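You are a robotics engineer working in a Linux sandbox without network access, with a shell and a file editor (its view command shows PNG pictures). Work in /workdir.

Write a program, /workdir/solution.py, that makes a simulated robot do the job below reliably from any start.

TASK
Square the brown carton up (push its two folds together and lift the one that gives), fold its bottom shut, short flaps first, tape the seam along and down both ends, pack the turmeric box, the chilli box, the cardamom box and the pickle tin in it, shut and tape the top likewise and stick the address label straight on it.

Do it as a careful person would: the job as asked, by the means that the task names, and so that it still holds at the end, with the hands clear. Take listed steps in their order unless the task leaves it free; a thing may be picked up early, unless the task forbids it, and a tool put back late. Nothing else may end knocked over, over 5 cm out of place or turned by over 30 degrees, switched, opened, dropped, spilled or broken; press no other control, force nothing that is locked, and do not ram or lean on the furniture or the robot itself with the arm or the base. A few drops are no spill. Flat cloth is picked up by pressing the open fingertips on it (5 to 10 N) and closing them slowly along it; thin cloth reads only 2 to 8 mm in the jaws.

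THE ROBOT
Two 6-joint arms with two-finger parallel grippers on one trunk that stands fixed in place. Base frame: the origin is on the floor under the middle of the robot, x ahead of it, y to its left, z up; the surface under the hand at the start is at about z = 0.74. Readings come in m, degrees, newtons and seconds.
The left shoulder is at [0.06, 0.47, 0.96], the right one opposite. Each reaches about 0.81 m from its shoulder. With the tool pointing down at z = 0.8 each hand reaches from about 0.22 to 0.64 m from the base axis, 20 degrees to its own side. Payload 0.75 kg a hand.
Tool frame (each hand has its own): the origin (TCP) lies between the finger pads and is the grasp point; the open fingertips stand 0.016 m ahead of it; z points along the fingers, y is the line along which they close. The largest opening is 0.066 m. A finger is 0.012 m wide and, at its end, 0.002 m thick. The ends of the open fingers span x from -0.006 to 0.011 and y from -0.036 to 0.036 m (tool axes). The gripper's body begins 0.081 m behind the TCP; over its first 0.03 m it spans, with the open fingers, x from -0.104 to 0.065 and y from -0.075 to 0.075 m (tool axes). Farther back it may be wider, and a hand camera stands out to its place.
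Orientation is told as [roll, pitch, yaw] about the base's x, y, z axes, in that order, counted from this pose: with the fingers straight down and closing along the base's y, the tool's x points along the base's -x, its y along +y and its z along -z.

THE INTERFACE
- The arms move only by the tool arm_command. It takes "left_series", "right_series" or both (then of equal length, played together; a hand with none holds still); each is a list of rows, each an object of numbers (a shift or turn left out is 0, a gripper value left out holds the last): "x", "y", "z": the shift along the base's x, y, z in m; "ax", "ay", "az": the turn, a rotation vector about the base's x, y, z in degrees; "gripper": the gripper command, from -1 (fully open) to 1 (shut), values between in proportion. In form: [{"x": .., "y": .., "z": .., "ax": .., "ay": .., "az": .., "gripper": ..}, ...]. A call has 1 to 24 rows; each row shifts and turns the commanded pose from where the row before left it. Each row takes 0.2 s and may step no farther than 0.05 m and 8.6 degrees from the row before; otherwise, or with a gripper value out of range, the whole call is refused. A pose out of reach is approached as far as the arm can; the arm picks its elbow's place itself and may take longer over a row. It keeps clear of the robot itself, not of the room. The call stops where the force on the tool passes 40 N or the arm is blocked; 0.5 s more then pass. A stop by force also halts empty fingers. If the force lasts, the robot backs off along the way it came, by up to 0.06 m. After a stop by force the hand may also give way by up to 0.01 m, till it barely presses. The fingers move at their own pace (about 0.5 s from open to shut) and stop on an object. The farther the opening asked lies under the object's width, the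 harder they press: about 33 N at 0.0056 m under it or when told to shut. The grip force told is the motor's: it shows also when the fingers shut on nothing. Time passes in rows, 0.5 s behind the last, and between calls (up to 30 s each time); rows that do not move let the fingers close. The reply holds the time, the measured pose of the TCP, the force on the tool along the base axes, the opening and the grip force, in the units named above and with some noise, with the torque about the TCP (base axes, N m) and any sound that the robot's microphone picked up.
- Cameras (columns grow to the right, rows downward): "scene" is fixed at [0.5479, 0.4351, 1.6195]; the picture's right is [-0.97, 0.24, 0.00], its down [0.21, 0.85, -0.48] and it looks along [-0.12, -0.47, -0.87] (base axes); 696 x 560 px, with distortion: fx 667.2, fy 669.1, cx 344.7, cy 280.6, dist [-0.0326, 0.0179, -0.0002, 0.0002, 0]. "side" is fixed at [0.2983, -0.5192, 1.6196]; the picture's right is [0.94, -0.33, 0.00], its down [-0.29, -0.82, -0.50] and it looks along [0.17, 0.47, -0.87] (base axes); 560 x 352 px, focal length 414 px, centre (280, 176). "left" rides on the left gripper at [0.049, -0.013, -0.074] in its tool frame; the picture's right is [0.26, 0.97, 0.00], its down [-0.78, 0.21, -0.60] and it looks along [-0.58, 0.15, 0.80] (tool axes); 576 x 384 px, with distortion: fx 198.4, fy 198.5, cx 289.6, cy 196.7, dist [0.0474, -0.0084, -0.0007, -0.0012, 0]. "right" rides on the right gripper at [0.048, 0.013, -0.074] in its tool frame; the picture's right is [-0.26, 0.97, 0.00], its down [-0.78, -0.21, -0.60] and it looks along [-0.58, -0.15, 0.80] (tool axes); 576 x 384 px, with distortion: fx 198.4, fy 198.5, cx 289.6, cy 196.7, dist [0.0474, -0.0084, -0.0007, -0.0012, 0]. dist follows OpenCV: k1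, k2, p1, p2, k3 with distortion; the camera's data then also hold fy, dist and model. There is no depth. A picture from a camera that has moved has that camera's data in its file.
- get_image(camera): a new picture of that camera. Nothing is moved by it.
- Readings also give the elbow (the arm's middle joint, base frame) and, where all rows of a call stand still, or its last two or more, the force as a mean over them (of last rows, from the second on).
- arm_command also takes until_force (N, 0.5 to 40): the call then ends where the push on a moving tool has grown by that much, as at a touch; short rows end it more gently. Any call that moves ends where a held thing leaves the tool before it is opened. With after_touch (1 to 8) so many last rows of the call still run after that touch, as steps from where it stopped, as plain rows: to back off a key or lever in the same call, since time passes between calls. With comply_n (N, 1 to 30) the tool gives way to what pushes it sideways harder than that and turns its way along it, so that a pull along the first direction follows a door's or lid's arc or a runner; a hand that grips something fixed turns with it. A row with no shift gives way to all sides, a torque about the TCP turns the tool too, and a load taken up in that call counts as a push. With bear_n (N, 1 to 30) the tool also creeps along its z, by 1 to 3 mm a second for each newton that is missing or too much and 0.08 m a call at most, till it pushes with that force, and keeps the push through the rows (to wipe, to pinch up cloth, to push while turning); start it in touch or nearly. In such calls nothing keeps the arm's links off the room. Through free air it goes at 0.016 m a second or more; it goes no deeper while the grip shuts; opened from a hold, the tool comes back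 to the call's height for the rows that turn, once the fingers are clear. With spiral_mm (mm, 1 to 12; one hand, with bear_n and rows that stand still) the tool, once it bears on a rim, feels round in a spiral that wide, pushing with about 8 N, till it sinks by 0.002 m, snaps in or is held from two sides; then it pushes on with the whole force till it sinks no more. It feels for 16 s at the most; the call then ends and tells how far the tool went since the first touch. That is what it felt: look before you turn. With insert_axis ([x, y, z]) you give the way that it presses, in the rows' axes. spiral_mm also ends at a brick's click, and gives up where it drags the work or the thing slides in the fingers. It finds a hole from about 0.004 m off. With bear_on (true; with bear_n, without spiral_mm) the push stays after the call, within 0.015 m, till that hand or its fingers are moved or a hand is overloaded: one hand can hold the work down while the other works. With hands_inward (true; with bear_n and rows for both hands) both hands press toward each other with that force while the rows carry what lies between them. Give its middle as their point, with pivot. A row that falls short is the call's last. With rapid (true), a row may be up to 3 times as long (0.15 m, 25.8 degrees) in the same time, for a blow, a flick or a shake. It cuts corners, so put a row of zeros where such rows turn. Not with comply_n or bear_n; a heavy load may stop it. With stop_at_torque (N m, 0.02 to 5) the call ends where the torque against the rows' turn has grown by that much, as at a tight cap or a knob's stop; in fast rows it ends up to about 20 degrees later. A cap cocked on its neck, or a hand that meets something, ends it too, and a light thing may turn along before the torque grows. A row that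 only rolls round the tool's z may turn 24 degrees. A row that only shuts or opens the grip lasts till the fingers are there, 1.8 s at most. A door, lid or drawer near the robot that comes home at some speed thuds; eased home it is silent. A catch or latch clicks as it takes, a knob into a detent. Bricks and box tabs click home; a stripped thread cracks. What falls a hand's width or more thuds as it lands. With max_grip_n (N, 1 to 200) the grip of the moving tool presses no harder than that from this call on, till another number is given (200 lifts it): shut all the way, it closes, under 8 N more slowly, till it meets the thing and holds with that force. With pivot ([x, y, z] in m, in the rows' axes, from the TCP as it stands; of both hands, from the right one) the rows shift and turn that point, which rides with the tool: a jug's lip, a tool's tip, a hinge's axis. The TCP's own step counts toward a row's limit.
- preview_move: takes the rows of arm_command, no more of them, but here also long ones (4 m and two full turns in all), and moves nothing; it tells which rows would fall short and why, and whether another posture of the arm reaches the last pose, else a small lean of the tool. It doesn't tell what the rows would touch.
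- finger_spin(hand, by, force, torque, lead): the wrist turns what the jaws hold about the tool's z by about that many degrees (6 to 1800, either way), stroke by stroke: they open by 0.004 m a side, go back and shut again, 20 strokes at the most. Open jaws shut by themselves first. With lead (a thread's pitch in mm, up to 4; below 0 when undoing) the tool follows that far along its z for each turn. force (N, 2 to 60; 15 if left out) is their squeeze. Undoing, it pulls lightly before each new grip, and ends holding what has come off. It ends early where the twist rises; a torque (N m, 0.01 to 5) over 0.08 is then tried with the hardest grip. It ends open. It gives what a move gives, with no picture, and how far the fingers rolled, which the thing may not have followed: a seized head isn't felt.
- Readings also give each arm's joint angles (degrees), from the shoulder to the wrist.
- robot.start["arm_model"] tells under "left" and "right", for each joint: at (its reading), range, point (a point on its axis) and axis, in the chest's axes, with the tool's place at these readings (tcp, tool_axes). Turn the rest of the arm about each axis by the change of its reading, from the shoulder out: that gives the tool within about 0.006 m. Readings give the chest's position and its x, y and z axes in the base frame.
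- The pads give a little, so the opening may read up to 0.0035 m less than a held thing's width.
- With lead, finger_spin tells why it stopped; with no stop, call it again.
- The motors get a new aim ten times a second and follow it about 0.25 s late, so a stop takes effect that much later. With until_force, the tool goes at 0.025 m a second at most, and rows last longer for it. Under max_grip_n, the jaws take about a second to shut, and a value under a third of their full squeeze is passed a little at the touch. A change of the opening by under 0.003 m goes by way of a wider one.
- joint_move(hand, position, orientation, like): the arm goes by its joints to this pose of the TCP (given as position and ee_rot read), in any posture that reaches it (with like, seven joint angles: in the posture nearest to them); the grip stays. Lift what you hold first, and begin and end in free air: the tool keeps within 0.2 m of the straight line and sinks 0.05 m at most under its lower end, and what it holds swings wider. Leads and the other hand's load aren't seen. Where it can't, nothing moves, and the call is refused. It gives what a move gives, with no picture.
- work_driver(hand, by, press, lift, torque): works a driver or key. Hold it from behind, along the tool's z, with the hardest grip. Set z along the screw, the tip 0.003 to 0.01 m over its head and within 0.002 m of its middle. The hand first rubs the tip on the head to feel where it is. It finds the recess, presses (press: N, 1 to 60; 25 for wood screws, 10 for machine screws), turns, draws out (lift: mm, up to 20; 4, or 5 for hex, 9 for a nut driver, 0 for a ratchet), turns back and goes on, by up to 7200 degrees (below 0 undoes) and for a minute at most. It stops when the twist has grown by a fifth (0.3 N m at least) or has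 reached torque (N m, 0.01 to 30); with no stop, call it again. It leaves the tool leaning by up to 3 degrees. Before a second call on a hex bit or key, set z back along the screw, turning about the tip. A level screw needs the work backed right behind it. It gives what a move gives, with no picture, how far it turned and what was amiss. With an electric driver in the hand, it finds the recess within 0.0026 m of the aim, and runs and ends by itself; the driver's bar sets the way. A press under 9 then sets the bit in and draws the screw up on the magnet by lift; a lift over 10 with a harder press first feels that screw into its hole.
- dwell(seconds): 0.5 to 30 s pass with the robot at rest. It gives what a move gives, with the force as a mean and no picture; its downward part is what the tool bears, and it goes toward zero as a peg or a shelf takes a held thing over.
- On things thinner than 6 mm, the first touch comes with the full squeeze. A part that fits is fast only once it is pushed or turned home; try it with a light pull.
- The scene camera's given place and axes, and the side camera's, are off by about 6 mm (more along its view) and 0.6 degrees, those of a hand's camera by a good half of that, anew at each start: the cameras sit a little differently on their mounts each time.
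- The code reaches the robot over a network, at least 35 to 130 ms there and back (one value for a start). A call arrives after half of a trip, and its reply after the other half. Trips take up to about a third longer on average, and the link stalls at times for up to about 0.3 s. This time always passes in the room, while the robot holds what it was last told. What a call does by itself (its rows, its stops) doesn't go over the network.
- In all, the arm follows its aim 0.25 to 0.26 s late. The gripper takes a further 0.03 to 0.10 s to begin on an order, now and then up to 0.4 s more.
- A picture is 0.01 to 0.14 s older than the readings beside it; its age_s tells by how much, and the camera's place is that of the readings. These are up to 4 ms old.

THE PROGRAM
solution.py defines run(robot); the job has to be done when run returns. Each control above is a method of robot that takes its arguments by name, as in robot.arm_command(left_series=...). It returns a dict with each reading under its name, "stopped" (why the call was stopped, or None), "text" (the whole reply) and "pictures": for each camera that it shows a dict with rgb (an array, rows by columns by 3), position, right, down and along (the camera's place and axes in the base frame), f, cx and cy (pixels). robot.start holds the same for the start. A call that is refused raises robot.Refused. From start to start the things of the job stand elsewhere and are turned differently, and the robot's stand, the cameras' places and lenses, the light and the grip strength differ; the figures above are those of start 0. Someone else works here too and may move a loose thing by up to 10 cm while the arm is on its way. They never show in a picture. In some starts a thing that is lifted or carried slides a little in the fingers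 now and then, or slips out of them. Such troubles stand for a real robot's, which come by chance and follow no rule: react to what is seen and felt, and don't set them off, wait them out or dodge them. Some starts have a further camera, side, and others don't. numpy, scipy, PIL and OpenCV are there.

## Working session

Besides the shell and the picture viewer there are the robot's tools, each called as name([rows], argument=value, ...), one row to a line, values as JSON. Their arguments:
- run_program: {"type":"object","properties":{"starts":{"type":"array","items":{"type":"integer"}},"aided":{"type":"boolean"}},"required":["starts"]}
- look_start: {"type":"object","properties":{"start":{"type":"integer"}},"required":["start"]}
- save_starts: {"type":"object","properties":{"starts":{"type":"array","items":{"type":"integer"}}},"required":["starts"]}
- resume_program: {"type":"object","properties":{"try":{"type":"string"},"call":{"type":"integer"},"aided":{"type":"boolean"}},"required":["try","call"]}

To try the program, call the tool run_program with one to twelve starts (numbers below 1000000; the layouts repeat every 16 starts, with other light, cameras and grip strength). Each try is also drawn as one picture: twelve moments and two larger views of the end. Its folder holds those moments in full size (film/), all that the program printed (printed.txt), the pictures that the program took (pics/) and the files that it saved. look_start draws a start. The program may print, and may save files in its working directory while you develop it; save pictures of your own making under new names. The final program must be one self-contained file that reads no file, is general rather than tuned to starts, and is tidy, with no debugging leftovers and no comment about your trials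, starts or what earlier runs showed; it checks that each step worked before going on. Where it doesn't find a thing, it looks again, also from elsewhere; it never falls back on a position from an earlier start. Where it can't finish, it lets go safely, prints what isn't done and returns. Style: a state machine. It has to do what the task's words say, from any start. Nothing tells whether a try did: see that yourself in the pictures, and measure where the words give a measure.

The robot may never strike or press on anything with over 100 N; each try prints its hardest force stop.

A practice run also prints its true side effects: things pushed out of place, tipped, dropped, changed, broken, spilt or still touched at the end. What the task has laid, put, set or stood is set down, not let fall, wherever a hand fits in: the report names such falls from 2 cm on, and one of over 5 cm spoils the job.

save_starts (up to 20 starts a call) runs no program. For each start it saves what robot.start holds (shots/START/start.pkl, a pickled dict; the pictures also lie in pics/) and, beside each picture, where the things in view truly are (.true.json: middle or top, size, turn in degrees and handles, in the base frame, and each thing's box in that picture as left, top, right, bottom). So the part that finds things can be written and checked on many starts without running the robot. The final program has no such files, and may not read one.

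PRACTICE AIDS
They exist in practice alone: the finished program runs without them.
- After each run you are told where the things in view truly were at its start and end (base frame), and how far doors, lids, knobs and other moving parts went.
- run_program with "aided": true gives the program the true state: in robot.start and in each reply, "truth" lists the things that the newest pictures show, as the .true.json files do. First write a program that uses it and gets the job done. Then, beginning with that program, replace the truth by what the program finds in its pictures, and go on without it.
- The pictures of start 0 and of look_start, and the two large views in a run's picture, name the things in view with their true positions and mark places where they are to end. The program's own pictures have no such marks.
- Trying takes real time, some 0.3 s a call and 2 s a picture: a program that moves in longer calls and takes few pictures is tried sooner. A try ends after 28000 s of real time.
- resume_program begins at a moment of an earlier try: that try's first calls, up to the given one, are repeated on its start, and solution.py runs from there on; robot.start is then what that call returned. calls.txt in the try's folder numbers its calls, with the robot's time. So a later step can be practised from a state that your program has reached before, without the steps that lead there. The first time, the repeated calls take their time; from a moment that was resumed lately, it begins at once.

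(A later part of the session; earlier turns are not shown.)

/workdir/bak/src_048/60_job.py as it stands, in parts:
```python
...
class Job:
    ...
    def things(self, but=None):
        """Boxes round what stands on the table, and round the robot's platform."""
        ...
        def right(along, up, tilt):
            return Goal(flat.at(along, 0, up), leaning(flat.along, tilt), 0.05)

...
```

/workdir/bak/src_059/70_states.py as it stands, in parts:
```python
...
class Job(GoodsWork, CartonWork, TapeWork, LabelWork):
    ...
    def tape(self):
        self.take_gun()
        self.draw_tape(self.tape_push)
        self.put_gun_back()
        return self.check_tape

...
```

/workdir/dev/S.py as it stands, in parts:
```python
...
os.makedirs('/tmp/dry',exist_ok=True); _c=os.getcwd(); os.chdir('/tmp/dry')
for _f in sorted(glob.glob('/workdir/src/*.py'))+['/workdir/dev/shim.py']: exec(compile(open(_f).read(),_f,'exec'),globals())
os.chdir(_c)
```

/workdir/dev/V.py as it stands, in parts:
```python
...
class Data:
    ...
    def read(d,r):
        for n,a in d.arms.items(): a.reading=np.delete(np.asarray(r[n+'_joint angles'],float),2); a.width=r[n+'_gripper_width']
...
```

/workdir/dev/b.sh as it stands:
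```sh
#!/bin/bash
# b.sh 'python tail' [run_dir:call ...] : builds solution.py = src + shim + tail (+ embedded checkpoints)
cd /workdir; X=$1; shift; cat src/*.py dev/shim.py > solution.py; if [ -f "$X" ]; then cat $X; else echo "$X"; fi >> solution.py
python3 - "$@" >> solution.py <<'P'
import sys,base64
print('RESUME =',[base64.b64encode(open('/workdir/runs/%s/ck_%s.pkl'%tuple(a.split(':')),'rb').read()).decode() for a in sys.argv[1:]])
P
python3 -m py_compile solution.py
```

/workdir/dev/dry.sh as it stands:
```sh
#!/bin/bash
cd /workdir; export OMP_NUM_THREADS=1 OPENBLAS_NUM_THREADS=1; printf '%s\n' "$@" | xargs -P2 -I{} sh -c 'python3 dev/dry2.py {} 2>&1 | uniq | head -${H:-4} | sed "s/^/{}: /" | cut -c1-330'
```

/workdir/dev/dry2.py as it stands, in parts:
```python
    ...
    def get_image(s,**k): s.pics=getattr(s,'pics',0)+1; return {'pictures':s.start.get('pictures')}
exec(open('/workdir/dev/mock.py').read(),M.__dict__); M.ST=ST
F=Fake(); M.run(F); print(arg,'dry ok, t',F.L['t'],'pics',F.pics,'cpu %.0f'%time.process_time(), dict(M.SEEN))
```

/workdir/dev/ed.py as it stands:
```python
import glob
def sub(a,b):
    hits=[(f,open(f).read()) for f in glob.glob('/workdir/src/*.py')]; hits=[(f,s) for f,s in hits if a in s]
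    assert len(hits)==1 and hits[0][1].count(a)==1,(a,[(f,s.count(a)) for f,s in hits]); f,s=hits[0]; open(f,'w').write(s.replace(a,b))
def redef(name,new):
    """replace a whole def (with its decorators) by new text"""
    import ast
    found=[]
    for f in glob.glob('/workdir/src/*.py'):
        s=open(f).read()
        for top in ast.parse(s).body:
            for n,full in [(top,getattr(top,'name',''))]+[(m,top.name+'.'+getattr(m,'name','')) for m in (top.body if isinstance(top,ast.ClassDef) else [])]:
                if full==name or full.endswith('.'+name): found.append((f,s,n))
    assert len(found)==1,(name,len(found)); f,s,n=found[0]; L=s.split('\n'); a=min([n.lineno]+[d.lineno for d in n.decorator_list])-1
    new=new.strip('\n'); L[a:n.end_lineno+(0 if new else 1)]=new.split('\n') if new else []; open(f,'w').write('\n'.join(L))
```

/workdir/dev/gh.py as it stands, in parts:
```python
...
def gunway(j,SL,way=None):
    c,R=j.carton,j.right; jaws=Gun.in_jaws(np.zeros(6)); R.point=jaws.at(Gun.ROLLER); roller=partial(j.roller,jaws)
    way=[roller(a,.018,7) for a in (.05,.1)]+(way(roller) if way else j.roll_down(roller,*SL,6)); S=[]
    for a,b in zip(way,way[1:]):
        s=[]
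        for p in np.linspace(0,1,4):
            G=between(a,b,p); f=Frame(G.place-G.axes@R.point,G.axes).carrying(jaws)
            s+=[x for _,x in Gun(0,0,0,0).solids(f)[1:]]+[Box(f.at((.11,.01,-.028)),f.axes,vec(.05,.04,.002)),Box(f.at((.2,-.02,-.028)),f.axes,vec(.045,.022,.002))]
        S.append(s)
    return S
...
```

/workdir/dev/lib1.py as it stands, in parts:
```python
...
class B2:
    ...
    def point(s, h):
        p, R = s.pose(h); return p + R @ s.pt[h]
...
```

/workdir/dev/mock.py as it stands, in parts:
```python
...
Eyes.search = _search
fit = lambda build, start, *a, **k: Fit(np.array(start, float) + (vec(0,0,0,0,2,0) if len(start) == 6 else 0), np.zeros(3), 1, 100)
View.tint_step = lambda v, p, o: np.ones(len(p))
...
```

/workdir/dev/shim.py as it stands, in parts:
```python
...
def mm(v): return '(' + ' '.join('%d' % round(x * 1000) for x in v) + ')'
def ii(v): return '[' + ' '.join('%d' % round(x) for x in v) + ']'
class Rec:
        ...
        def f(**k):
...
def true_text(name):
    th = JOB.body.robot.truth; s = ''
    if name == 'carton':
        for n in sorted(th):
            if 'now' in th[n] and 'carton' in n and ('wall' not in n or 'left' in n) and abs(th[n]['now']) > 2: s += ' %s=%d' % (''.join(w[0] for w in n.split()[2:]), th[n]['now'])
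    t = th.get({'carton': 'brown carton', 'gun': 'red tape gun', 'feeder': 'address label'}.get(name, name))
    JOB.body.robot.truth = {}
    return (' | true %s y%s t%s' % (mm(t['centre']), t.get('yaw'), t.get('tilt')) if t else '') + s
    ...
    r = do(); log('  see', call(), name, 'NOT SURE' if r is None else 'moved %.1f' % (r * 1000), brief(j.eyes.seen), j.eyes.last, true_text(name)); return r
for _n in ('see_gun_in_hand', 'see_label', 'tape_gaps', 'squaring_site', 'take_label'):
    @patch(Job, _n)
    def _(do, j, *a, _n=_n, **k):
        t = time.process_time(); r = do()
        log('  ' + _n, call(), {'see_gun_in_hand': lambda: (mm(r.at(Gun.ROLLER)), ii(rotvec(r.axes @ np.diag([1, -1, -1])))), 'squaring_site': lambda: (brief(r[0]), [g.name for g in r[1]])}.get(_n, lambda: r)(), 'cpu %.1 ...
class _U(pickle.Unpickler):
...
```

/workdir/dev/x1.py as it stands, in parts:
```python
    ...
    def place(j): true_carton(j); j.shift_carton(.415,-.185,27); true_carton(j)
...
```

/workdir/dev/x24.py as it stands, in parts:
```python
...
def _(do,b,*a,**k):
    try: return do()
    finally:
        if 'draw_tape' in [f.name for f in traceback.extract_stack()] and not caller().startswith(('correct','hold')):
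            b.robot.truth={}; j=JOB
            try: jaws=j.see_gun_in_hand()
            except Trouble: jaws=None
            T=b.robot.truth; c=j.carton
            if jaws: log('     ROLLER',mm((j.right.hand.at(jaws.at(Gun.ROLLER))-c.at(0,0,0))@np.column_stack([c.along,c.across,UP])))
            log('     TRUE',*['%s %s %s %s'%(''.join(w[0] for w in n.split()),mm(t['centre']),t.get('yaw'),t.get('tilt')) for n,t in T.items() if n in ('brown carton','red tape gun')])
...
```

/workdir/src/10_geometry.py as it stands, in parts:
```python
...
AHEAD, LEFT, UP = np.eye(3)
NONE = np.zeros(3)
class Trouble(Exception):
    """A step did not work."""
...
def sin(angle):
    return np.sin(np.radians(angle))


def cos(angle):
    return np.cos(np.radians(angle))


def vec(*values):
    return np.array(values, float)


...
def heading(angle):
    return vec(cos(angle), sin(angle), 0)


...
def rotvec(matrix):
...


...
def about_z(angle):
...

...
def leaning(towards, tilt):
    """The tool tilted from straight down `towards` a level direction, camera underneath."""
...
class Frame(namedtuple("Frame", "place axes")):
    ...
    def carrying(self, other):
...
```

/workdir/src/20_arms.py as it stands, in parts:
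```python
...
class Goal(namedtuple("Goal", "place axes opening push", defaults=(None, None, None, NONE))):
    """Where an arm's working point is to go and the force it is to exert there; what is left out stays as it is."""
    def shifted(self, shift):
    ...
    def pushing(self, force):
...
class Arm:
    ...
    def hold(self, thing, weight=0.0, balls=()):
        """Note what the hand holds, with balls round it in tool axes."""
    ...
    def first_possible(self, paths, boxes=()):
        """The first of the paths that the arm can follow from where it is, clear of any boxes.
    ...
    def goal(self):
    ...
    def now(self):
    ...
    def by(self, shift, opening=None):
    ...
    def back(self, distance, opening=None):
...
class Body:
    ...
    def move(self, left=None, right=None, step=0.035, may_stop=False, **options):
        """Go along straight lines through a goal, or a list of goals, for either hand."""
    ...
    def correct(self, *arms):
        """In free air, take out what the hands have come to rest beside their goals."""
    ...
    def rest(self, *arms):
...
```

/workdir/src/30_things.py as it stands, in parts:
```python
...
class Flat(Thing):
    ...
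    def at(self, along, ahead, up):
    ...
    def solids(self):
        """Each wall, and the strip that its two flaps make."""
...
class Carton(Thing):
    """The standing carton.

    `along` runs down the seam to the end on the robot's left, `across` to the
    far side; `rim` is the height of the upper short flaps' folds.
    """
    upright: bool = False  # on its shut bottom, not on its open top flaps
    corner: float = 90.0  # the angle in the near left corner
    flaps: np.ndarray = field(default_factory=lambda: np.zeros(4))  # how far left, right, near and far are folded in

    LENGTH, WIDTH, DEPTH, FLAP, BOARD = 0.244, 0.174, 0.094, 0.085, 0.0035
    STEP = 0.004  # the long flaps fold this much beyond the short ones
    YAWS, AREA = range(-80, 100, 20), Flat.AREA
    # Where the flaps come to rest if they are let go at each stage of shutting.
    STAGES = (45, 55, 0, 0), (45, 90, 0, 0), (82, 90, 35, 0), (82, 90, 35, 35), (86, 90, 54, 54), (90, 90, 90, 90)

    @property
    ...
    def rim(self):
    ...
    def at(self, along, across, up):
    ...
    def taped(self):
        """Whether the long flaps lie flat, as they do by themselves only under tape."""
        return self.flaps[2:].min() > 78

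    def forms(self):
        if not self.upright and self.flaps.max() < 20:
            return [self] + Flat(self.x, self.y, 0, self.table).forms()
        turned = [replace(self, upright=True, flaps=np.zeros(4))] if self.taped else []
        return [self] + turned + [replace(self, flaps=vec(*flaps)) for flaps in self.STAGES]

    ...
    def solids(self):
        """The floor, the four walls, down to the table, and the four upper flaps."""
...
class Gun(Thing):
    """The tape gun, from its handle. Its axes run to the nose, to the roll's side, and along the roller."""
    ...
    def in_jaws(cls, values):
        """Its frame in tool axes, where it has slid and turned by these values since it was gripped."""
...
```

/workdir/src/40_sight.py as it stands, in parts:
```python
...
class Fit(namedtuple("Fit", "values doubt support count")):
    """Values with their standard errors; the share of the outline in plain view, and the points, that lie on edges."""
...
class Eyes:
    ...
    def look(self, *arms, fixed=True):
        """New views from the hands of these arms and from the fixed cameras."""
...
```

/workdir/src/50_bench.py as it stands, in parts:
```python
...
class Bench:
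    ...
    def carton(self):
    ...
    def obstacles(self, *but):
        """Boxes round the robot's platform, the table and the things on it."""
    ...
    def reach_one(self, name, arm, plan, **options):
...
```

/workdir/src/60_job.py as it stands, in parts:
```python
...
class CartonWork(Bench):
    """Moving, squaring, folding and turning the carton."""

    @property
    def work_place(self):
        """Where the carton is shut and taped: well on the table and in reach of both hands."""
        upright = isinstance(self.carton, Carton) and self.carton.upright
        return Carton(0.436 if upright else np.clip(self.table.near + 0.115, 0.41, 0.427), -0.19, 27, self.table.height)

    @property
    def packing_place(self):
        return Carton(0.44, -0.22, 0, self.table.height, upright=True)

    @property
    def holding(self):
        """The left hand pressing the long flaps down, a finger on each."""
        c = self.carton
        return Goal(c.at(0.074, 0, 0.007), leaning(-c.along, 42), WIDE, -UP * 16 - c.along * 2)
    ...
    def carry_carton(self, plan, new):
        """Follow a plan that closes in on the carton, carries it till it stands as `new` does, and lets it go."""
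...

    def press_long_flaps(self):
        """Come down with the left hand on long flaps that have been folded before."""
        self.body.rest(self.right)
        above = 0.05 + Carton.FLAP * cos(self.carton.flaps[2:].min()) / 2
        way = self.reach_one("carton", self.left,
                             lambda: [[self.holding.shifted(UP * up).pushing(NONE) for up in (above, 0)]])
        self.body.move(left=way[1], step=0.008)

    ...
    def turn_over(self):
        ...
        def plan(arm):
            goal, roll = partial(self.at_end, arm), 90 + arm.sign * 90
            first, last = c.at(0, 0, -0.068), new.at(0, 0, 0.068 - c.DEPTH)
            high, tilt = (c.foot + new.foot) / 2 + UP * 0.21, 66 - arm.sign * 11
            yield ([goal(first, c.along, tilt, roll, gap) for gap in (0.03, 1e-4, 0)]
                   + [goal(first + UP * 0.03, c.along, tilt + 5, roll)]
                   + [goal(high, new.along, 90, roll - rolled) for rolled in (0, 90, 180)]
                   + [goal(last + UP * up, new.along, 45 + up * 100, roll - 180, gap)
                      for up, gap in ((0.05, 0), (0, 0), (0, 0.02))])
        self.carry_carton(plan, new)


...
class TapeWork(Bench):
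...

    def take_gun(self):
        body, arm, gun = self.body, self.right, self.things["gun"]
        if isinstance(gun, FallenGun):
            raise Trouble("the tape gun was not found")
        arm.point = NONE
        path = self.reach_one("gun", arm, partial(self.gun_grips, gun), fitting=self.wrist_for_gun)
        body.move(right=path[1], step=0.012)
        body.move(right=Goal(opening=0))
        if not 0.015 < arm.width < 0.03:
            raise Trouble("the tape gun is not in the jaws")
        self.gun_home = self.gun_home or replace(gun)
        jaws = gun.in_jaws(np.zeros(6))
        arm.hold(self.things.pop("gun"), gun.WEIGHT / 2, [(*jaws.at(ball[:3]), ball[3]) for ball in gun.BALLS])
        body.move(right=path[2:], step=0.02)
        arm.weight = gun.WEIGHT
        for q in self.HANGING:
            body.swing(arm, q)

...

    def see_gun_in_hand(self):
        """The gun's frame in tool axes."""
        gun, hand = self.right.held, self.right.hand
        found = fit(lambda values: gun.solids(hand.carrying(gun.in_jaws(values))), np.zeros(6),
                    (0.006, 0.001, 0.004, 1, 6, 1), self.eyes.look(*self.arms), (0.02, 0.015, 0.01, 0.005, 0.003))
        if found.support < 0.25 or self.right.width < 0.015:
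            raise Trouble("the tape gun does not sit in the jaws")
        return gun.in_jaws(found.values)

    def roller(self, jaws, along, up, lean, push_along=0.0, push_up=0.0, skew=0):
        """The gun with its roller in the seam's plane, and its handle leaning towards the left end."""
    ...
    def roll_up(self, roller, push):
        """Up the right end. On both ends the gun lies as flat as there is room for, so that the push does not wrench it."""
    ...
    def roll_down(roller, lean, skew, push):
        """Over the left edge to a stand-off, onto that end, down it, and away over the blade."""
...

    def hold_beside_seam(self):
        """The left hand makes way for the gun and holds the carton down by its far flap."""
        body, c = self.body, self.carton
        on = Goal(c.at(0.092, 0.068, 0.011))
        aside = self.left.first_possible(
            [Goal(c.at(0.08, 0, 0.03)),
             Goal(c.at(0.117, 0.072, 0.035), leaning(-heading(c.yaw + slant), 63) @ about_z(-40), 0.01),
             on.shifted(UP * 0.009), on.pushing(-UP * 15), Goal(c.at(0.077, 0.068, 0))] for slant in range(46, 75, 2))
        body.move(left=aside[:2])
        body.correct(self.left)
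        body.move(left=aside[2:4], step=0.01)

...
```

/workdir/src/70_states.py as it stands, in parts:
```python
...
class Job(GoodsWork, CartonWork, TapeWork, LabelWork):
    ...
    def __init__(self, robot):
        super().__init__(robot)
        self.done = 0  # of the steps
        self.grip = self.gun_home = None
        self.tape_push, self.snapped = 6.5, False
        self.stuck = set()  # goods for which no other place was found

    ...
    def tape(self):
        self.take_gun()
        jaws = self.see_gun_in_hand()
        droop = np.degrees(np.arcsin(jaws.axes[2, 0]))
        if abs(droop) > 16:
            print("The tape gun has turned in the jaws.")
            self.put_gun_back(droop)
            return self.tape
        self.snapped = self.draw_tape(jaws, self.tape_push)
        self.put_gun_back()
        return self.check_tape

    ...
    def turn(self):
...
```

```bash
cd /workdir && cat > /tmp/p1.py <<'E'
exec(open('/workdir/dev/ed.py').read())
redef('see_gun_in_hand','''    def see_gun_in_hand(self):
        """See how the gun sits in the jaws, and make its roller the hand's working point."""
        arm, hand = self.right, self.right.hand
        found = fit(lambda values: arm.held.solids(hand.carrying(Gun.in_jaws(values))), np.zeros(6),
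                    (0.006, 0.001, 0.004, 1, 6, 1), self.eyes.look(*self.arms), (0.02, 0.015, 0.01, 0.005, 0.003))
        if found.support < 0.25 or arm.width < 0.015:
            raise Trouble("the tape gun does not sit in the jaws")
        self.jaws = Gun.in_jaws(found.values)
        arm.point = self.jaws.at(Gun.ROLLER)
''')
redef('roller','''    def roller(self, along, up, lean, push_along=0.0, push_up=0.0, skew=0):
        """The gun with its roller in the seam's plane, flat to the card, and its handle leaning towards the left end."""
        c = self.carton
        nose = -UP * cos(lean) - c.along * sin(lean)
        axes = np.column_stack([nose, np.cross(-c.across, nose), -c.across])
        axes = about_z((c.corner - 90) * abs(sin(lean))) @ turn(c.along * skew) @ axes
        return Goal(c.at(along, 0, up), axes @ self.jaws.axes.T, None, c.along * push_along + UP * push_up)
''')
redef('roll_up','''    def roll_up(self, push):
        """Up the right end. On both ends the gun lies as flat as there is room for, so that the push does not wrench it."""
        low, high = (-61, -78) if self.carton.upright else (-84, -84)
        return [self.roller(*step) for step in ((-0.16, -0.042, low), (-0.136, -0.042, low, push),
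                                                (-0.136, -0.008, high, push, 1), (-0.134, 0.01, high, 4, 1), (-0.128, 0.03, high))]
''')
redef('roll_down','''    def roll_down(self, push, first=0):
        """Over the left edge to a stand-off, onto that end, down it, and away over the blade; from its first-th step on."""
        def way(lean, skew):
            roller, skewed = self.roller, partial(self.roller, skew=skew)
            low = skewed(0.136, max(-0.016 - lean / 3100, -0.043), lean, -push, -1.5)
            return [roller(0.124, 0.018, 8, 2, -8), roller(0.14, 0.02, 14, 2), roller(0.162, 0.02, 25), roller(0.162, 0.002, 50),
                    skewed(0.149, -0.011, lean), skewed(0.136, -0.011, lean, -push, -1), low, low.pushing(NONE),
                    roller(0.14, -0.038, 38), roller(0.16, -0.05, 14), roller(0.19, -0.055, 14), roller(0.195, 0.06, 20)]
        return self.right.first_possible([way(*slant)[first:] for slant in self.SLANTS], self.obstacles("carton"))
''')
redef('hold_beside_seam','''    def hold_beside_seam(self):
        """The left hand makes way for the gun and holds the carton down by its far flap, well inside its corner."""
        body, c = self.body, self.carton
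        on = Goal(c.at(0.065, 0.063, 0.011))
        aside = self.left.first_possible(
            [Goal(c.at(0.08, 0, 0.03)), Goal(c.at(0.09, 0.067, 0.035), leaning(-heading(c.yaw + slant), 63), 0.01),
             on.shifted(UP * 0.009), on.pushing(-UP * 18), Goal(c.at(0.053, 0.063, 0))] for slant in range(46, 75, 2))
        body.move(left=aside[:2])
        body.correct(self.left)
        body.move(left=aside[2:4], step=0.01)
''')
redef('draw_tape','''    def tape_right_end(self, push):
        body = self.body
        self.reach_one("carton", self.right, lambda: [self.roll_up(push)])
        for harder in (0, 2.5):
            self.see_gun_in_hand()
            way, body.heard = self.roll_up(push + harder), ""
            body.move(right=way[0], step=0.01)
            body.correct(self.right)
            body.move(right=way[1:], step=0.005)
            if "rip" in body.heard:
                return
            body.move(right=self.right.by(-self.carton.along * 0.035))
        raise Trouble("the tape does not take on the right end")

    def land_roller(self, along):
        """Bring the roller down on the seam; gives how high it then rides over the rim."""
        self.body.move(right=self.roller(along, 0.03, 8), step=0.01)
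        self.body.correct(self.right)
        self.body.move(right=[self.roller(along, 0.018, 8), self.roller(along + 0.003, 0.018, 8, 1, -9)], step=0.005)
        return self.right.now.place[2] - self.carton.rim

    def tape_seam(self, push):
        body, c, arm, roller = self.body, self.carton, self.right, self.roller
        body.move(right=[roller(-0.12, 0.034, 8), roller(-0.106, 0.032, 8)])
        self.see_gun_in_hand()
        top = self.land_roller(-0.106)
        if top < 0.006:
            raise Trouble("the roller slid off the edge")
        body.move(right=[roller(along, top, 7, 1, -4.5 - push) for along in (-0.1, -0.015)], step=0.008)
        self.see_gun_in_hand()
        if abs((arm.now.place - c.foot) @ c.across) > 0.006:
            body.move(right=[arm.by(NONE), arm.by(UP * 0.012)], step=0.006)
            self.land_roller(-0.018)
        self.hold_beside_seam()
        body.move(right=[roller(along, top, 7, 1, -4.5 - push) for along in (-0.005, 0.1)], step=0.008)

    def tape_left_end(self, push):
        """Roll down it and cut; tells whether the tape has snapped before the cut."""
        body, left = self.body, self.left
        body.move(right=self.roll_down(push)[:4], step=0.006)
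        self.see_gun_in_hand()
        way = self.roll_down(push, 3)
        body.move(right=way[:2], step=0.006)
        body.correct(self.right)
        body.move(left.goal.pushing(left.push + self.carton.along * 3), way[2], step=0.004)
        snapped = "snap" in body.heard
        body.move(right=way[3], step=0.005)
        body.move(right=way[4:], step=0.012)
        return snapped

    def draw_tape(self, push):
        """Lay one strip up the right end, along the seam and down the left end; tells whether it snapped on the way."""
        self.tape_right_end(push)
        self.body.heard = ""
        self.tape_seam(push)
        snapped = self.tape_left_end(push)
        self.carton.flaps[:] = 90
        self.body.move(left=[self.left.by(NONE), self.left.by(UP * 0.02), self.left.back(0.1)])
        self.body.rest(self.left)
        return snapped
''')
sub('''        jaws = self.see_gun_in_hand()
        droop = np.degrees(np.arcsin(jaws.axes[2, 0]))''','''        self.see_gun_in_hand()
        droop = np.degrees(np.arcsin(self.jaws.axes[2, 0]))''')
sub("self.draw_tape(jaws, self.tape_push)","self.draw_tape(self.tape_push)")
sub("self.grip = self.gun_home = None","self.grip = self.gun_home = self.jaws = None")
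redef('work_place','''    @property
    def work_place(self):
        """Where the carton is shut and taped: well on the table and in reach of both hands."""
        if isinstance(self.carton, Carton) and self.carton.upright:
            return Carton(0.436, -0.145, 27, self.table.height)
        return Carton(np.clip(self.table.near + 0.115, 0.41, 0.427), -0.19, 27, self.table.height)
''')
sub("return self.flaps[2:].min() > 78","return self.flaps[2:].max() > 78")
sub("turned = [replace(self, upright=True, flaps=np.zeros(4))] if self.taped else []","turned = [replace(self, upright=True, turning=False, flaps=np.zeros(4))] if self.turning else []")
sub('''    corner: float = 90.0  # the angle in the near left corner
''','''    turning: bool = False  # the hands have set about turning it over
    corner: float = 90.0  # the angle in the near left corner
''')
sub('''                      for up, gap in ((0.05, 0), (0, 0), (0, 0.02))])
        self.carry_carton(plan, new)''','''                      for up, gap in ((0.05, 0), (0, 0), (0, 0.02))])
        c.turning = True
        self.carry_carton(plan, new)''')
redef('press_long_flaps','''    def press_long_flaps(self):
        """Come down with the left hand on long flaps that have been folded before."""
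        self.body.rest(self.right)
        way = self.reach_one("carton", self.left, lambda: [[self.holding.shifted(UP * up).pushing(NONE) for up in (0.078, 0)]])
        self.body.move(left=way[1], step=0.008)
''')
s=open('/workdir/dev/shim.py').read()
s=s.replace("lambda: (mm(r.at(Gun.ROLLER)), ii(rotvec(r.axes @ np.diag([1, -1, -1]))))","lambda: (mm(j.jaws.at(Gun.ROLLER)), ii(rotvec(j.jaws.axes @ np.diag([1, -1, -1]))), 'at', mm((j.right.now.place - j.carton.at(0, 0, 0)) @ np.column_stack([j.carton.along, j.carton.across, UP])), 'sup %.2f' % LASTFIT.support, true_text('carton'))")
s+='''_fit = fit
def fit(*a, **k):
    global LASTFIT
    LASTFIT = _fit(*a, **k); return LASTFIT
LASTFIT = Fit(0, 0, 0, 0)
'''
open('/workdir/dev/shim.py','w').write(s)
s=open('/workdir/dev/mock.py').read()
s=s.replace("vec(0,0,0,0,2,0)","vec(0,0,0,0,_droop(),0)")
s+='''
def _droop():
    import os
    names = [f.name for f in traceback.extract_stack()]; d = [float(x) for x in os.environ.get('DROOP', '2,2').split(',')]
    return d[1] if 'tape_seam' in names or 'tape_left_end' in names else d[0]
'''
open('/workdir/dev/mock.py','w').write(s)
E
python3 /tmp/p1.py && grep -n "Carton(" src/*.py && dev/b.sh "STOP = lambda j,n,k: (n=='recover' and k>1)" && time H=3 dev/dry.sh $(seq 64 79) | grep -v "dry ok\|halted\|is done"; for n in $(seq 64 79); do echo $n $(grep -E "way [0-9]|near (tape|hold_b|draw)" /tmp/dry/$n/log.txt | sed 's/  near //; s/  way /w/' | tr '\n' ' '); done
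```

```text
src/30_things.py:69:        return [Flat(*place), Carton(*place)] + [Tube(*place, corner) for corner in (15, 35, 55, 75, 90)]
src/30_things.py:104:class Carton(Thing):
src/60_job.py:146:            return Carton(0.436, -0.145, 27, self.table.height)
src/60_job.py:147:        return Carton(np.clip(self.table.near + 0.115, 0.41, 0.427), -0.19, 27, self.table.height)
src/60_job.py:151:        return Carton(0.44, -0.22, 0, self.table.height, upright=True)
64 tape_seam 21 w1 w1 tape_seam 22 w4 w4
65 tape_seam 21 w0 w0 tape_seam 22 w4 w4
66 tape_seam 21 w0 w0 tape_seam 22 w4 w4
67 tape_seam 21 w1 w1 tape_seam 22 w4 w4
68 tape_seam 21 w0 w0 tape_seam 22 w4 w4
69 tape_seam 21 w0 w0 tape_seam 22 w4 w4
70 tape_seam 21 w0 w0 tape_seam 22 w4 w4
71 tape_seam 21 w0 w0 tape_seam 22 w5 w5 tape_left_end 24 tape_left_end 24
72 tape_seam 21 w0 w0 tape_seam 22 w4 w4
73 tape_seam 21 w1 w1 tape_seam 22 w5 w5 tape_left_end 24 tape_left_end 24
74 tape_seam 21 w0 w0 tape_seam 22 w4 w4
75 tape_seam 21 w0 w0 tape_seam 22 w4 w4
76 tape_seam 21 w1 w1 tape_seam 22 w4 w4
77 tape_seam 21 w0 w0 tape_seam 22 w4 w4
78 tape_seam 21 w0 w0 tape_seam 22 w4 w4
79 tape_seam 21 w1 w1 tape_seam 22 w6 w6 tape_left_end 24
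real	1m20.926s
user	2m35.870s
sys	0m2.388s
```

```bash
cd /workdir && for d in runs/064*; do echo $(grep -E "^  way|see_gun" $d/log.txt | sed -E "s/.*\[(-?[0-9]+) (-?[0-9]+) (-?[0-9]+)\].*/d\2/; s/  way /w/" | tr '\n' ' '); done; for D in 2,13 2,-9 12,12 -8,-8; do echo == $D; DROOP=$D H=3 dev/dry.sh $(seq 64 79) | grep -v "dry ok\|halted\|is done"; echo $(for n in $(seq 64 79); do echo $(grep -E "way [0-9]|near (tape|hold_b|draw)" /tmp/dry/$n/log.txt | awk '$1=="way"{printf "w%s", $2} $1=="near"&&$3<18{printf " %s:%s ",$2,$3}'); done); done
```

```text
d-1 w1 d-1 w1 d2 w4
d1 w0 d3 w4
d2 w1 d-7 w1 d2 w4
d5 w1 d4 w4
d-1 w0 d-1 w0 d0 w0 d-1 w0 d-1 w0
d2 w1 d2 w1 d3 w1 d4 w1 d0 w4
d2 w0 d3 w4
d2 w0 d0 w0 d2 w0 d-3 w1
d2 w0
d1 w0 d-3 w4
d4 w0 d3 w4 d4 w4 d4 w4
d-2 w1 d6 w4
== 2,13
tape_seam:-7 w1 tape_left_end:0 w1 tape_left_end:15 tape_left_end:17 tape_left_end:16 tape_left_end:4 draw_tape:4 tape_seam:-7 w4 tape_left_end:0 w4 tape_left_end:8 tape_left_end:4 tape_left_end:3 tape_left_end:4 draw_tape:4 tape_seam:-7 w0 tape_left_end:-1 w0 tape_left_end:12 tape_left_end:0 draw_tape:0 tape_seam:-7 w4 tape_left_end:0 w4 tape_left_end:8 tape_left_end:4 tape_left_end:3 tape_left_end:4 draw_tape:4 tape_seam:-7 w0 tape_left_end:0 w0 tape_left_end:15 tape_left_end:2 draw_tape:4 tape_seam:-7 w4 tape_left_end:0 w4 tape_left_end:8 tape_left_end:4 tape_left_end:3 tape_left_end:4 draw_tape:4 tape_seam:-7 w0 tape_left_end:0 w0 tape_left_end:15 tape_left_end:2 draw_tape:4 tape_seam:-7 w4 tape_left_end:0 w4 tape_left_end:8 tape_left_end:4 tape_left_end:3 tape_left_end:4 draw_tape:4 tape_seam:-8 w0 tape_left_end:-1 w0 tape_left_end:8 tape_left_end:16 tape_left_end:14 tape_left_end:-4 draw_tape:-2 tape_seam:-7 w4 tape_left_end:0 w4 tape_left_end:8 tape_left_end:4 tape_left_end:3 tape_left_end:4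 draw_tape:4 tape_seam:-7 w0 tape_left_end:-1 w0 tape_left_end:12 tape_left_end:0 draw_tape:0 tape_seam:-7 w4 tape_left_end:0 w4 tape_left_end:8 tape_left_end:4 tape_left_end:3 tape_left_end:4 draw_tape:4 tape_seam:-7 w0 tape_left_end:0 w0 tape_left_end:15 tape_left_end:2 draw_tape:4 tape_seam:-7 w4 tape_left_end:0 w4 tape_left_end:8 tape_left_end:4 tape_left_end:3 tape_left_end:4 draw_tape:4 tape_seam:-7 w0 tape_left_end:-1 w0 tape_left_end:12 tape_left_end:0 draw_tape:0 tape_seam:-7 w5 tape_left_end:0 w5 tape_left_end:6 tape_left_end:2 tape_left_end:1 tape_left_end:2 draw_tape:4 tape_seam:-7 w0 tape_left_end:0 w0 tape_left_end:15 tape_left_end:2 draw_tape:4 tape_seam:-7 w4 tape_left_end:0 w4 tape_left_end:8 tape_left_end:4 tape_left_end:3 tape_left_end:4 draw_tape:4 tape_seam:-7 w1 tape_left_end:0 w1 tape_left_end:15 tape_left_end:17 tape_left_end:16 tape_left_end:4 draw_tape:4 tape_seam:-7 w5 tape_left_end:0 w5 tape_left_end:6 tape_left_end:2 tape_left_end:1 tape_left_end:2 draw_tape:4 tape_seam:-7 w0 tape_left_end:0 w0 tape_left_end:15 tape_left_end:2 draw_tape:4 tape_seam:-7 w4 tape_left_end:0 w4 tape_left_end:8 tape_left_end:4 tape_left_end:3 tape_left_end:4 draw_tape:4 tape_seam:-7 w0 tape_left_end:0 w0 tape_left_end:15 tape_left_end:2 draw_tape:4 tape_seam:-7 w4 tape_left_end:0 w4 tape_left_end:8 tape_left_end:4 tape_left_end:3 tape_left_end:4 draw_tape:4 tape_seam:-7 w0 tape_left_end:0 w0 tape_left_end:15 tape_left_end:2 draw_tape:4 tape_seam:-7 w4 tape_left_end:0 w4 tape_left_end:8 tape_left_end:4 tape_left_end:3 tape_left_end:4 draw_tape:4 tape_seam:-7 w0 tape_left_end:-1 w0 tape_left_end:12 tape_left_end:0 draw_tape:0 tape_seam:-7 w4 tape_left_end:0 w4 tape_left_end:8 tape_left_end:4 tape_left_end:3 tape_left_end:4 draw_tape:4 tape_seam:-7 w0 tape_left_end:0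 w0 tape_left_end:15 tape_left_end:2 draw_tape:4 tape_seam:-7 w4 tape_left_end:0 w4 tape_left_end:8 tape_left_end:4 tape_left_end:3 tape_left_end:4 draw_tape:4 tape_seam:-7 w1 tape_left_end:0 w1 tape_left_end:15 tape_left_end:17 tape_left_end:16 tape_left_end:4 draw_tape:4 tape_seam:-7 w4 tape_left_end:0 w4 tape_left_end:8 tape_left_end:4 tape_left_end:3 tape_left_end:4 draw_tape:4
== 2,-9
w1w1w6w6 w1w1w4w4 w0w0w4w4 w1w1w4w4 w0w0w4w4 w0w0w4w4 w1w1w4w4 w1w1w4w4 w0w0w3w3 w1w1w4w4 w0w0w4w4 w1w1w4w4 w1w1w4w4 w1w1w4w4 w1w1w4w4 w1w1w6w6
== 12,12
tape_seam:-6 w1 tape_left_end:1 w1 tape_left_end:17 tape_left_end:6 draw_tape:7 tape_seam:-5 w4 tape_left_end:1 w4 tape_left_end:10 tape_left_end:6 tape_left_end:5 tape_left_end:6 draw_tape:7 tape_seam:-6 w0 tape_left_end:1 w0 tape_left_end:14 tape_left_end:1 draw_tape:3 tape_seam:-5 w4 tape_left_end:1 w4 tape_left_end:10 tape_left_end:6 tape_left_end:5 tape_left_end:6 draw_tape:7 tape_seam:-6 w0 tape_left_end:1 w0 tape_left_end:17 tape_left_end:5 draw_tape:7 tape_seam:-5 w4 tape_left_end:1 w4 tape_left_end:10 tape_left_end:6 tape_left_end:5 tape_left_end:6 draw_tape:7 tape_seam:-6 w0 tape_left_end:1 w0 tape_left_end:17 tape_left_end:5 draw_tape:7 tape_seam:-5 w4 tape_left_end:1 w4 tape_left_end:10 tape_left_end:6 tape_left_end:5 tape_left_end:6 draw_tape:7 tape_seam:-7 w0 tape_left_end:0 w0 tape_left_end:10 tape_left_end:17 tape_left_end:16 tape_left_end:-2 draw_tape:0 tape_seam:-5 w4 tape_left_end:1 w4 tape_left_end:10 tape_left_end:6 tape_left_end:5 tape_left_end:6 draw_tape:7 tape_seam:-6 w0 tape_left_end:1 w0 tape_left_end:14 tape_left_end:1 draw_tape:3 tape_seam:-5 w4 tape_left_end:1 w4 tape_left_end:10 tape_left_end:6 tape_left_end:5 tape_left_end:6 draw_tape:7 tape_seam:-6 w0 tape_left_end:1 w0 tape_left_end:17 tape_left_end:5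 draw_tape:7 tape_seam:-5 w4 tape_left_end:1 w4 tape_left_end:10 tape_left_end:6 tape_left_end:5 tape_left_end:6 draw_tape:7 tape_seam:-6 w0 tape_left_end:1 w0 tape_left_end:14 tape_left_end:1 draw_tape:3 tape_seam:-5 w5 tape_left_end:1 w5 tape_left_end:8 tape_left_end:4 tape_left_end:3 tape_left_end:4 draw_tape:7 tape_seam:-6 w0 tape_left_end:1 w0 tape_left_end:17 tape_left_end:5 draw_tape:7 tape_seam:-5 w4 tape_left_end:1 w4 tape_left_end:10 tape_left_end:6 tape_left_end:5 tape_left_end:6 draw_tape:7 tape_seam:-6 w1 tape_left_end:1 w1 tape_left_end:17 tape_left_end:6 draw_tape:7 tape_seam:-5 w5 tape_left_end:1 w5 tape_left_end:8 tape_left_end:4 tape_left_end:3 tape_left_end:4 draw_tape:7 tape_seam:-6 w0 tape_left_end:1 w0 tape_left_end:17 tape_left_end:5 draw_tape:7 tape_seam:-5 w4 tape_left_end:1 w4 tape_left_end:10 tape_left_end:6 tape_left_end:5 tape_left_end:6 draw_tape:7 tape_seam:-6 w0 tape_left_end:1 w0 tape_left_end:17 tape_left_end:5 draw_tape:7 tape_seam:-5 w4 tape_left_end:1 w4 tape_left_end:10 tape_left_end:6 tape_left_end:5 tape_left_end:6 draw_tape:7 tape_seam:-6 w0 tape_left_end:1 w0 tape_left_end:17 tape_left_end:5 draw_tape:7 tape_seam:-5 w4 tape_left_end:1 w4 tape_left_end:10 tape_left_end:6 tape_left_end:5 tape_left_end:6 draw_tape:7 tape_seam:-6 w0 tape_left_end:1 w0 tape_left_end:13 tape_left_end:1 draw_tape:3 tape_seam:-5 w4 tape_left_end:1 w4 tape_left_end:10 tape_left_end:6 tape_left_end:5 tape_left_end:6 draw_tape:7 tape_seam:-6 w0 tape_left_end:1 w0 tape_left_end:17 tape_left_end:5 draw_tape:7 tape_seam:-5 w4 tape_left_end:1 w4 tape_left_end:10 tape_left_end:6 tape_left_end:5 tape_left_end:6 draw_tape:7 tape_seam:-6 w1 tape_left_end:1 w1 tape_left_end:17 tape_left_end:6 draw_tape:7 tape_seam:-5 w4 tape_left_end:1 w4 tape_left_end:10 tape_left_end:6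 tape_left_end:5 tape_left_end:6 draw_tape:7
== -8,-8
w1w1w6w6 w1w1w4w4 w0w0w4w4 w1w1w4w4 w0w0w4w4 w0w0w4w4 w1w1w4w4 w1w1w4w4 w0w0w4w4 w1w1w4w4 w0w0w4w4 w1w1w4w4 w1w1w4w4 w1w1w4w4 w1w1w4w4 w1w1w6w6
```

```bash
cd /workdir && cat > /tmp/p2.py <<'E'
exec(open('/workdir/dev/ed.py').read())
sub('''        jaws = gun.in_jaws(np.zeros(6))
        arm.hold(self.things.pop("gun"), gun.WEIGHT / 2, [(*jaws.at(ball[:3]), ball[3]) for ball in gun.BALLS])
''','''        self.seat_gun(self.things.pop("gun"), np.zeros(6))
        arm.weight = gun.WEIGHT / 2
''')
sub('''        self.jaws = Gun.in_jaws(found.values)
        arm.point = self.jaws.at(Gun.ROLLER)
''','''        self.seat_gun(arm.held, found.values)
        arm.point = self.jaws.at(Gun.ROLLER)
''')
sub('''    def take_gun(self):''','''    def seat_gun(self, gun, slip):
        self.jaws = gun.in_jaws(slip)
        self.right.hold(gun, gun.WEIGHT, [(*self.jaws.at(ball[:3]), ball[3]) for ball in gun.BALLS])

    def take_gun(self):''')
E
python3 /tmp/p2.py && dev/b.sh "STOP = lambda j,n,k: (n=='recover' and k>5) or j.body.time>1700 or (n=='tape' and k>5)" && DROOP=2,13 H=3 dev/dry.sh 64 65 | cut -c1-100; grep -E "near (tape|hold_b|draw)" /tmp/dry/64/log.txt
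```

```text
65: The job is done.
65: 65 dry ok, t 870.4 pics 231 cpu 9 {'find_things': 1, 'make_room': 4, 'square_up': 1, 'judge_open
64: The job is done.
64: 64 dry ok, t 836.2 pics 225 cpu 11 {'find_things': 1, 'make_room': 3, 'square_up': 1, 'judge_ope
  near tape_left_end 17
  near tape_left_end 15
  near tape_left_end 17
  near tape_left_end 16
  near tape_left_end 14
  near tape_left_end 17
  near tape_left_end 8
  near tape_left_end 4
  near tape_left_end 3
  near tape_left_end 6
```

run_program(starts=[28,29,30,31,32,33,34,36,39,43,56,58], aided=true)

```text
start 28: the program ran to its end; ended at 949 s after 588 calls; force stops 5, the hardest at 43 N; side effects: pa carton right is still touched; pa carton left is still touched; pa label is still touched; picture: runs/068_start28/film.png
truly, at the start (base frame, m): brown carton middle [0.446, -0.235, 0.742], turned -90.0 degrees; turmeric box middle [0.336, -0.058, 0.757], turned -23.0 degrees; brown carton inside top [0.401, -0.235, 0.828], turned -90.0 degrees; chilli box middle [0.376, 0.054, 0.757], turned -87.0 degrees; cardamom box middle [0.472, -0.069, 0.755], turned 82.0 degrees; pickle tin middle [0.397, 0.166, 0.761], turned 62.0 degrees; address label middle [0.566, 0.015, 0.815], turned -90.0 degrees; brown carton back wall middle [0.446, -0.405, 0.752], turned to 178.0 degrees (shut 90.0, open 0.0); brown carton right wall middle [0.446, -0.44, 0.745], turned to 2.0 degrees (shut 90.0, open 0.0); brown carton back top flap middle [0.54, -0.405, 0.752], turned to 0.0 degrees (shut 90.0, open 0.0); brown carton back bottom flap middle [0.352, -0.405, 0.752], turned to 0.0 degrees (shut 90.0, open 0.0); brown carton right top flap middle [0.536, -0.44, 0.745], turned to -0.0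 degrees (shut 90.0, open 0.0); brown carton right bottom flap middle [0.356, -0.44, 0.745], turned to -0.0 degrees (shut 90.0, open 0.0); brown carton front top flap middle [0.54, -0.235, 0.742], turned to 0.0 degrees (shut 90.0, open 0.0); brown carton left wall middle [0.446, -0.2, 0.749], turned to 2.0 degrees (shut 90.0, open 0.0); brown carton front bottom flap middle [0.352, -0.235, 0.742], turned to 0.0 degrees (shut 90.0, open 0.0)
truly, at the end (base frame, m): brown carton middle [0.526, -0.187, 0.915], turned -100.0 degrees; turmeric box middle [0.475, 0.115, 0.757], turned -125.0 degrees; brown carton inside top [0.57, -0.195, 0.829], turned -100.0 degrees; chilli box middle [0.293, 0.087, 0.757], turned -108.0 degrees; cardamom box middle [0.517, 0.212, 0.755], turned 150.0 degrees; pickle tin middle [0.397, 0.166, 0.761], turned 62.0 degrees; address label middle [0.566, 0.014, 0.822], turned -90.0 degrees; brown carton left wall middle [0.546, -0.069, 0.828], turned to 88.3 degrees (shut 90.0, open 0.0); brown carton right wall middle [0.506, -0.31, 0.829], turned to 88.3 degrees (shut 90.0, open 0.0); brown carton left top flap middle [0.458, -0.055, 0.828], turned to 0.3 degrees (shut 90.0, open 0.0); brown carton right top flap middle [0.417, -0.295, 0.829], turned to 0.2 degrees (shut 90.0, open 0.0); brown carton left bottom flap middle [0.585, -0.12, 0.83], turned to 89.8 degrees (shut 90.0, open 0.0); brown carton right bottom flap middle [0.559, -0.275, 0.827], turned to 89.8 degrees (shut 90.0, open 0.0); label feeder middle [0.592, 0.014, 0.777], turned -90.0 degrees; brown carton back wall middle [0.526, -0.192, 0.742], turned to 91.7 degrees (shut 90.0, open 0.0); brown carton front bottom flap middle [0.576, -0.196, 0.872], turned to 90.1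 degrees (shut 90.0, open 0.0)
truly, parts that move: brown carton back wall turns from 90 (shut) to 0 (open) degrees: 178 at the start, 45 to 178 on the way, 91.7 at the end; brown carton right wall turns from 90 (shut) to 0 (open) degrees: 2 at the start, 2 to 135 on the way, 88.3 at the end; brown carton back top flap turns from 90 (shut) to 0 (open) degrees: 0 at the start, -0.1 to 0.9 on the way, 0.3 at the end; brown carton back bottom flap turns from 90 (shut) to 0 (open) degrees: 0 at the start, 0 to 90.3 on the way, 90.1 at the end; brown carton right top flap turns from 90 (shut) to 0 (open) degrees: -0 at the start, -0 to 0.2 on the way, 0.2 at the end; brown carton right bottom flap turns from 90 (shut) to 0 (open) degrees: -0 at the start, -0 to 172 on the way, 89.8 at the end; brown carton front top flap turns from 90 (shut) to 0 (open) degrees: 0 at the start, -0.2 to 1 on the way, 0.7 at the end; brown carton left wall turns from 90 (shut) to 0 (open) degrees: 2 at the start, 2 to 135 on the way, 88.3 at the end
Trouble in pack: a move was stopped.
Trouble in pack: a move was stopped.
Trouble in pack: a move was stopped.
Trouble in pack: a move was stopped.
Trouble in pack: a move was stopped.
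Trouble in pack: a move was stopped.
halted

start 29: the program ran to its end; ended at 1082 s after 749 calls; force stops 0; side effects: none; picture: runs/068_start29/film.png
truly, at the start (base frame, m): brown carton middle [0.462, -0.131, 0.742], turned -91.0 degrees; turmeric box middle [0.346, 0.12, 0.757], turned 4.0 degrees; brown carton inside top [0.418, -0.13, 0.828], turned -91.0 degrees; chilli box middle [0.375, 0.249, 0.757], turned 23.0 degrees; cardamom box middle [0.474, 0.049, 0.755], turned -159.0 degrees; pickle tin middle [0.547, 0.3, 0.761], turned 117.0 degrees; address label middle [0.582, 0.139, 0.815], turned -82.0 degrees; brown carton left bottom flap middle [0.373, -0.095, 0.749], turned to 0.0 degrees (shut 90.0, open 0.0); brown carton front bottom flap middle [0.368, -0.13, 0.742], turned to 0.0 degrees (shut 90.0, open 0.0); brown carton left wall middle [0.463, -0.096, 0.749], turned to 2.0 degrees (shut 90.0, open 0.0); brown carton back bottom flap middle [0.366, -0.3, 0.752], turned to 0.0 degrees (shut 90.0, open 0.0); brown carton back wall middle [0.46, -0.301, 0.752], turned to 178.0 degrees (shut 90.0, open 0.0); brown carton right bottom flap middle [0.369, -0.335, 0.745], turned to -0.0 degrees (shut 90.0, open 0.0); brown carton left top flap middle [0.553, -0.097, 0.749], turned to 0.0 degrees (shut 90.0, open 0.0); brown carton front top flap middle [0.556, -0.132, 0.742], turned to 0.0 degrees (shut 90.0, open 0.0); brown carton right wall middle [0.459, -0.336, 0.745], turned to 2.0 degrees (shut 90.0, open 0.0)
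truly, at the end (base frame, m): brown carton middle [0.524, -0.114, 0.792], turned -62.0 degrees; address label middle [0.415, -0.178, 0.845], turned -153.0 degrees; brown carton back top flap middle [0.412, -0.181, 0.843], turned to 90.2 degrees (shut 90.0, open 0.0); brown carton right top flap middle [0.484, -0.228, 0.838], turned to 91.2 degrees (shut 90.0, open 0.0)
truly, parts that move: brown carton left bottom flap turns from 90 (shut) to 0 (open) degrees: 0 at the start, 0 to 94.6 on the way, 89.7 at the end; brown carton front bottom flap turns from 90 (shut) to 0 (open) degrees: 0 at the start, -0.4 to 90.3 on the way, 90 at the end; brown carton left wall turns from 90 (shut) to 0 (open) degrees: 2 at the start, 2 to 135 on the way, 87.7 at the end; brown carton back bottom flap turns from 90 (shut) to 0 (open) degrees: 0 at the start, 0 to 90.3 on the way, 90 at the end; brown carton back wall turns from 90 (shut) to 0 (open) degrees: 178 at the start, 45 to 178 on the way, 92.3 at the end; brown carton right bottom flap turns from 90 (shut) to 0 (open) degrees: -0 at the start, -0 to 172 on the way, 89.7 at the end; brown carton left top flap turns from 90 (shut) to 0 (open) degrees: 0 at the start, -0.1 to 94.1 on the way, 89.9 at the end; brown carton front top flap turns from 90 (shut) to 0 (open) degrees: 0 at the start, -0.5 to 90.3 on the way, 90.2 at the end
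No tape on the right end.
The job is done.

start 30: the program ran to its end; ended at 947 s after 665 calls; force stops 0; side effects: none; picture: runs/068_start30/film.png
truly, at the start (base frame, m): brown carton middle [0.449, -0.202, 0.742], turned -75.0 degrees; turmeric box middle [0.373, 0.025, 0.757], turned 98.0 degrees; brown carton inside top [0.406, -0.213, 0.828], turned -75.0 degrees; chilli box middle [0.344, 0.161, 0.757], turned -138.0 degrees; cardamom box middle [0.48, 0.088, 0.755], turned -82.0 degrees; pickle tin middle [0.521, 0.216, 0.761], turned -166.0 degrees; address label middle [0.621, 0.057, 0.815], turned -119.0 degrees; brown carton left bottom flap middle [0.353, -0.191, 0.749], turned to 0.0 degrees (shut 90.0, open 0.0); brown carton front bottom flap middle [0.359, -0.226, 0.742], turned to 0.0 degrees (shut 90.0, open 0.0); brown carton left wall middle [0.44, -0.168, 0.749], turned to 2.0 degrees (shut 90.0, open 0.0); brown carton back bottom flap middle [0.403, -0.39, 0.752], turned to 0.0 degrees (shut 90.0, open 0.0); brown carton left top flap middle [0.527, -0.144, 0.749], turned to 0.0 degrees (shut 90.0, open 0.0); brown carton front top flap middle [0.54, -0.177, 0.742], turned to 0.0 degrees (shut 90.0, open 0.0); brown carton back wall middle [0.494, -0.366, 0.752], turned to 178.0 degrees (shut 90.0, open 0.0)
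truly, at the end (base frame, m): brown carton middle [0.504, -0.1, 0.792], turned -62.0 degrees; address label middle [0.39, -0.156, 0.845], turned -152.0 degrees; brown carton right top flap middle [0.464, -0.21, 0.836], turned to 94.5 degrees (shut 90.0, open 0.0); brown carton back top flap middle [0.389, -0.161, 0.843], turned to 90.1 degrees (shut 90.0, open 0.0)
truly, parts that move: brown carton left bottom flap turns from 90 (shut) to 0 (open) degrees: 0 at the start, 0 to 94.6 on the way, 89.7 at the end; brown carton front bottom flap turns from 90 (shut) to 0 (open) degrees: 0 at the start, 0 to 90.3 on the way, 90 at the end; brown carton left wall turns from 90 (shut) to 0 (open) degrees: 2 at the start, 2 to 135 on the way, 89.7 at the end; brown carton back bottom flap turns from 90 (shut) to 0 (open) degrees: 0 at the start, 0 to 90.3 on the way, 90 at the end; brown carton left top flap turns from 90 (shut) to 0 (open) degrees: 0 at the start, 0 to 94.4 on the way, 89.9 at the end; brown carton front top flap turns from 90 (shut) to 0 (open) degrees: 0 at the start, -1.3 to 90.3 on the way, 90.2 at the end; brown carton back wall turns from 90 (shut) to 0 (open) degrees: 178 at the start, 45 to 178 on the way, 90.3 at the end; brown carton back top flap turns from 90 (shut) to 0 (open) degrees: 0 at the start, 0 to 90.3 on the way, 90.1 at the end
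The job is done.

start 31: the program ran to its end; ended at 1164 s after 758 calls; force stops 0; side effects: pa carton back bottom is still touched; pa carton front bottom is still touched; picture: runs/068_start31/film.png
truly, at the start (base frame, m): brown carton middle [0.403, -0.124, 0.742], turned -78.0 degrees; turmeric box middle [0.382, 0.075, 0.757], turned 25.0 degrees; brown carton inside top [0.359, -0.133, 0.828], turned -78.0 degrees; chilli box middle [0.39, 0.241, 0.757], turned -168.0 degrees; cardamom box middle [0.561, 0.114, 0.755], turned 73.0 degrees; pickle tin middle [0.496, 0.277, 0.761], turned -88.0 degrees; address label middle [0.593, 0.255, 0.815], turned -94.0 degrees; brown carton left bottom flap middle [0.308, -0.108, 0.749], turned to 0.0 degrees (shut 90.0, open 0.0); brown carton left wall middle [0.396, -0.09, 0.749], turned to 2.0 degrees (shut 90.0, open 0.0); brown carton front bottom flap middle [0.311, -0.143, 0.742], turned to 0.0 degrees (shut 90.0, open 0.0); brown carton left top flap middle [0.484, -0.072, 0.749], turned to 0.0 degrees (shut 90.0, open 0.0); brown carton front top flap middle [0.495, -0.105, 0.742], turned to 0.0 degrees (shut 90.0, open 0.0); brown carton back bottom flap middle [0.345, -0.31, 0.752], turned to 0.0 degrees (shut 90.0, open 0.0); brown carton back wall middle [0.437, -0.291, 0.752], turned to 178.0 degrees (shut 90.0, open 0.0); brown carton back top flap middle [0.529, -0.272, 0.752], turned to 0.0 degrees (shut 90.0, open 0.0); label feeder middle [0.619, 0.253, 0.777], turned -94.0 degrees
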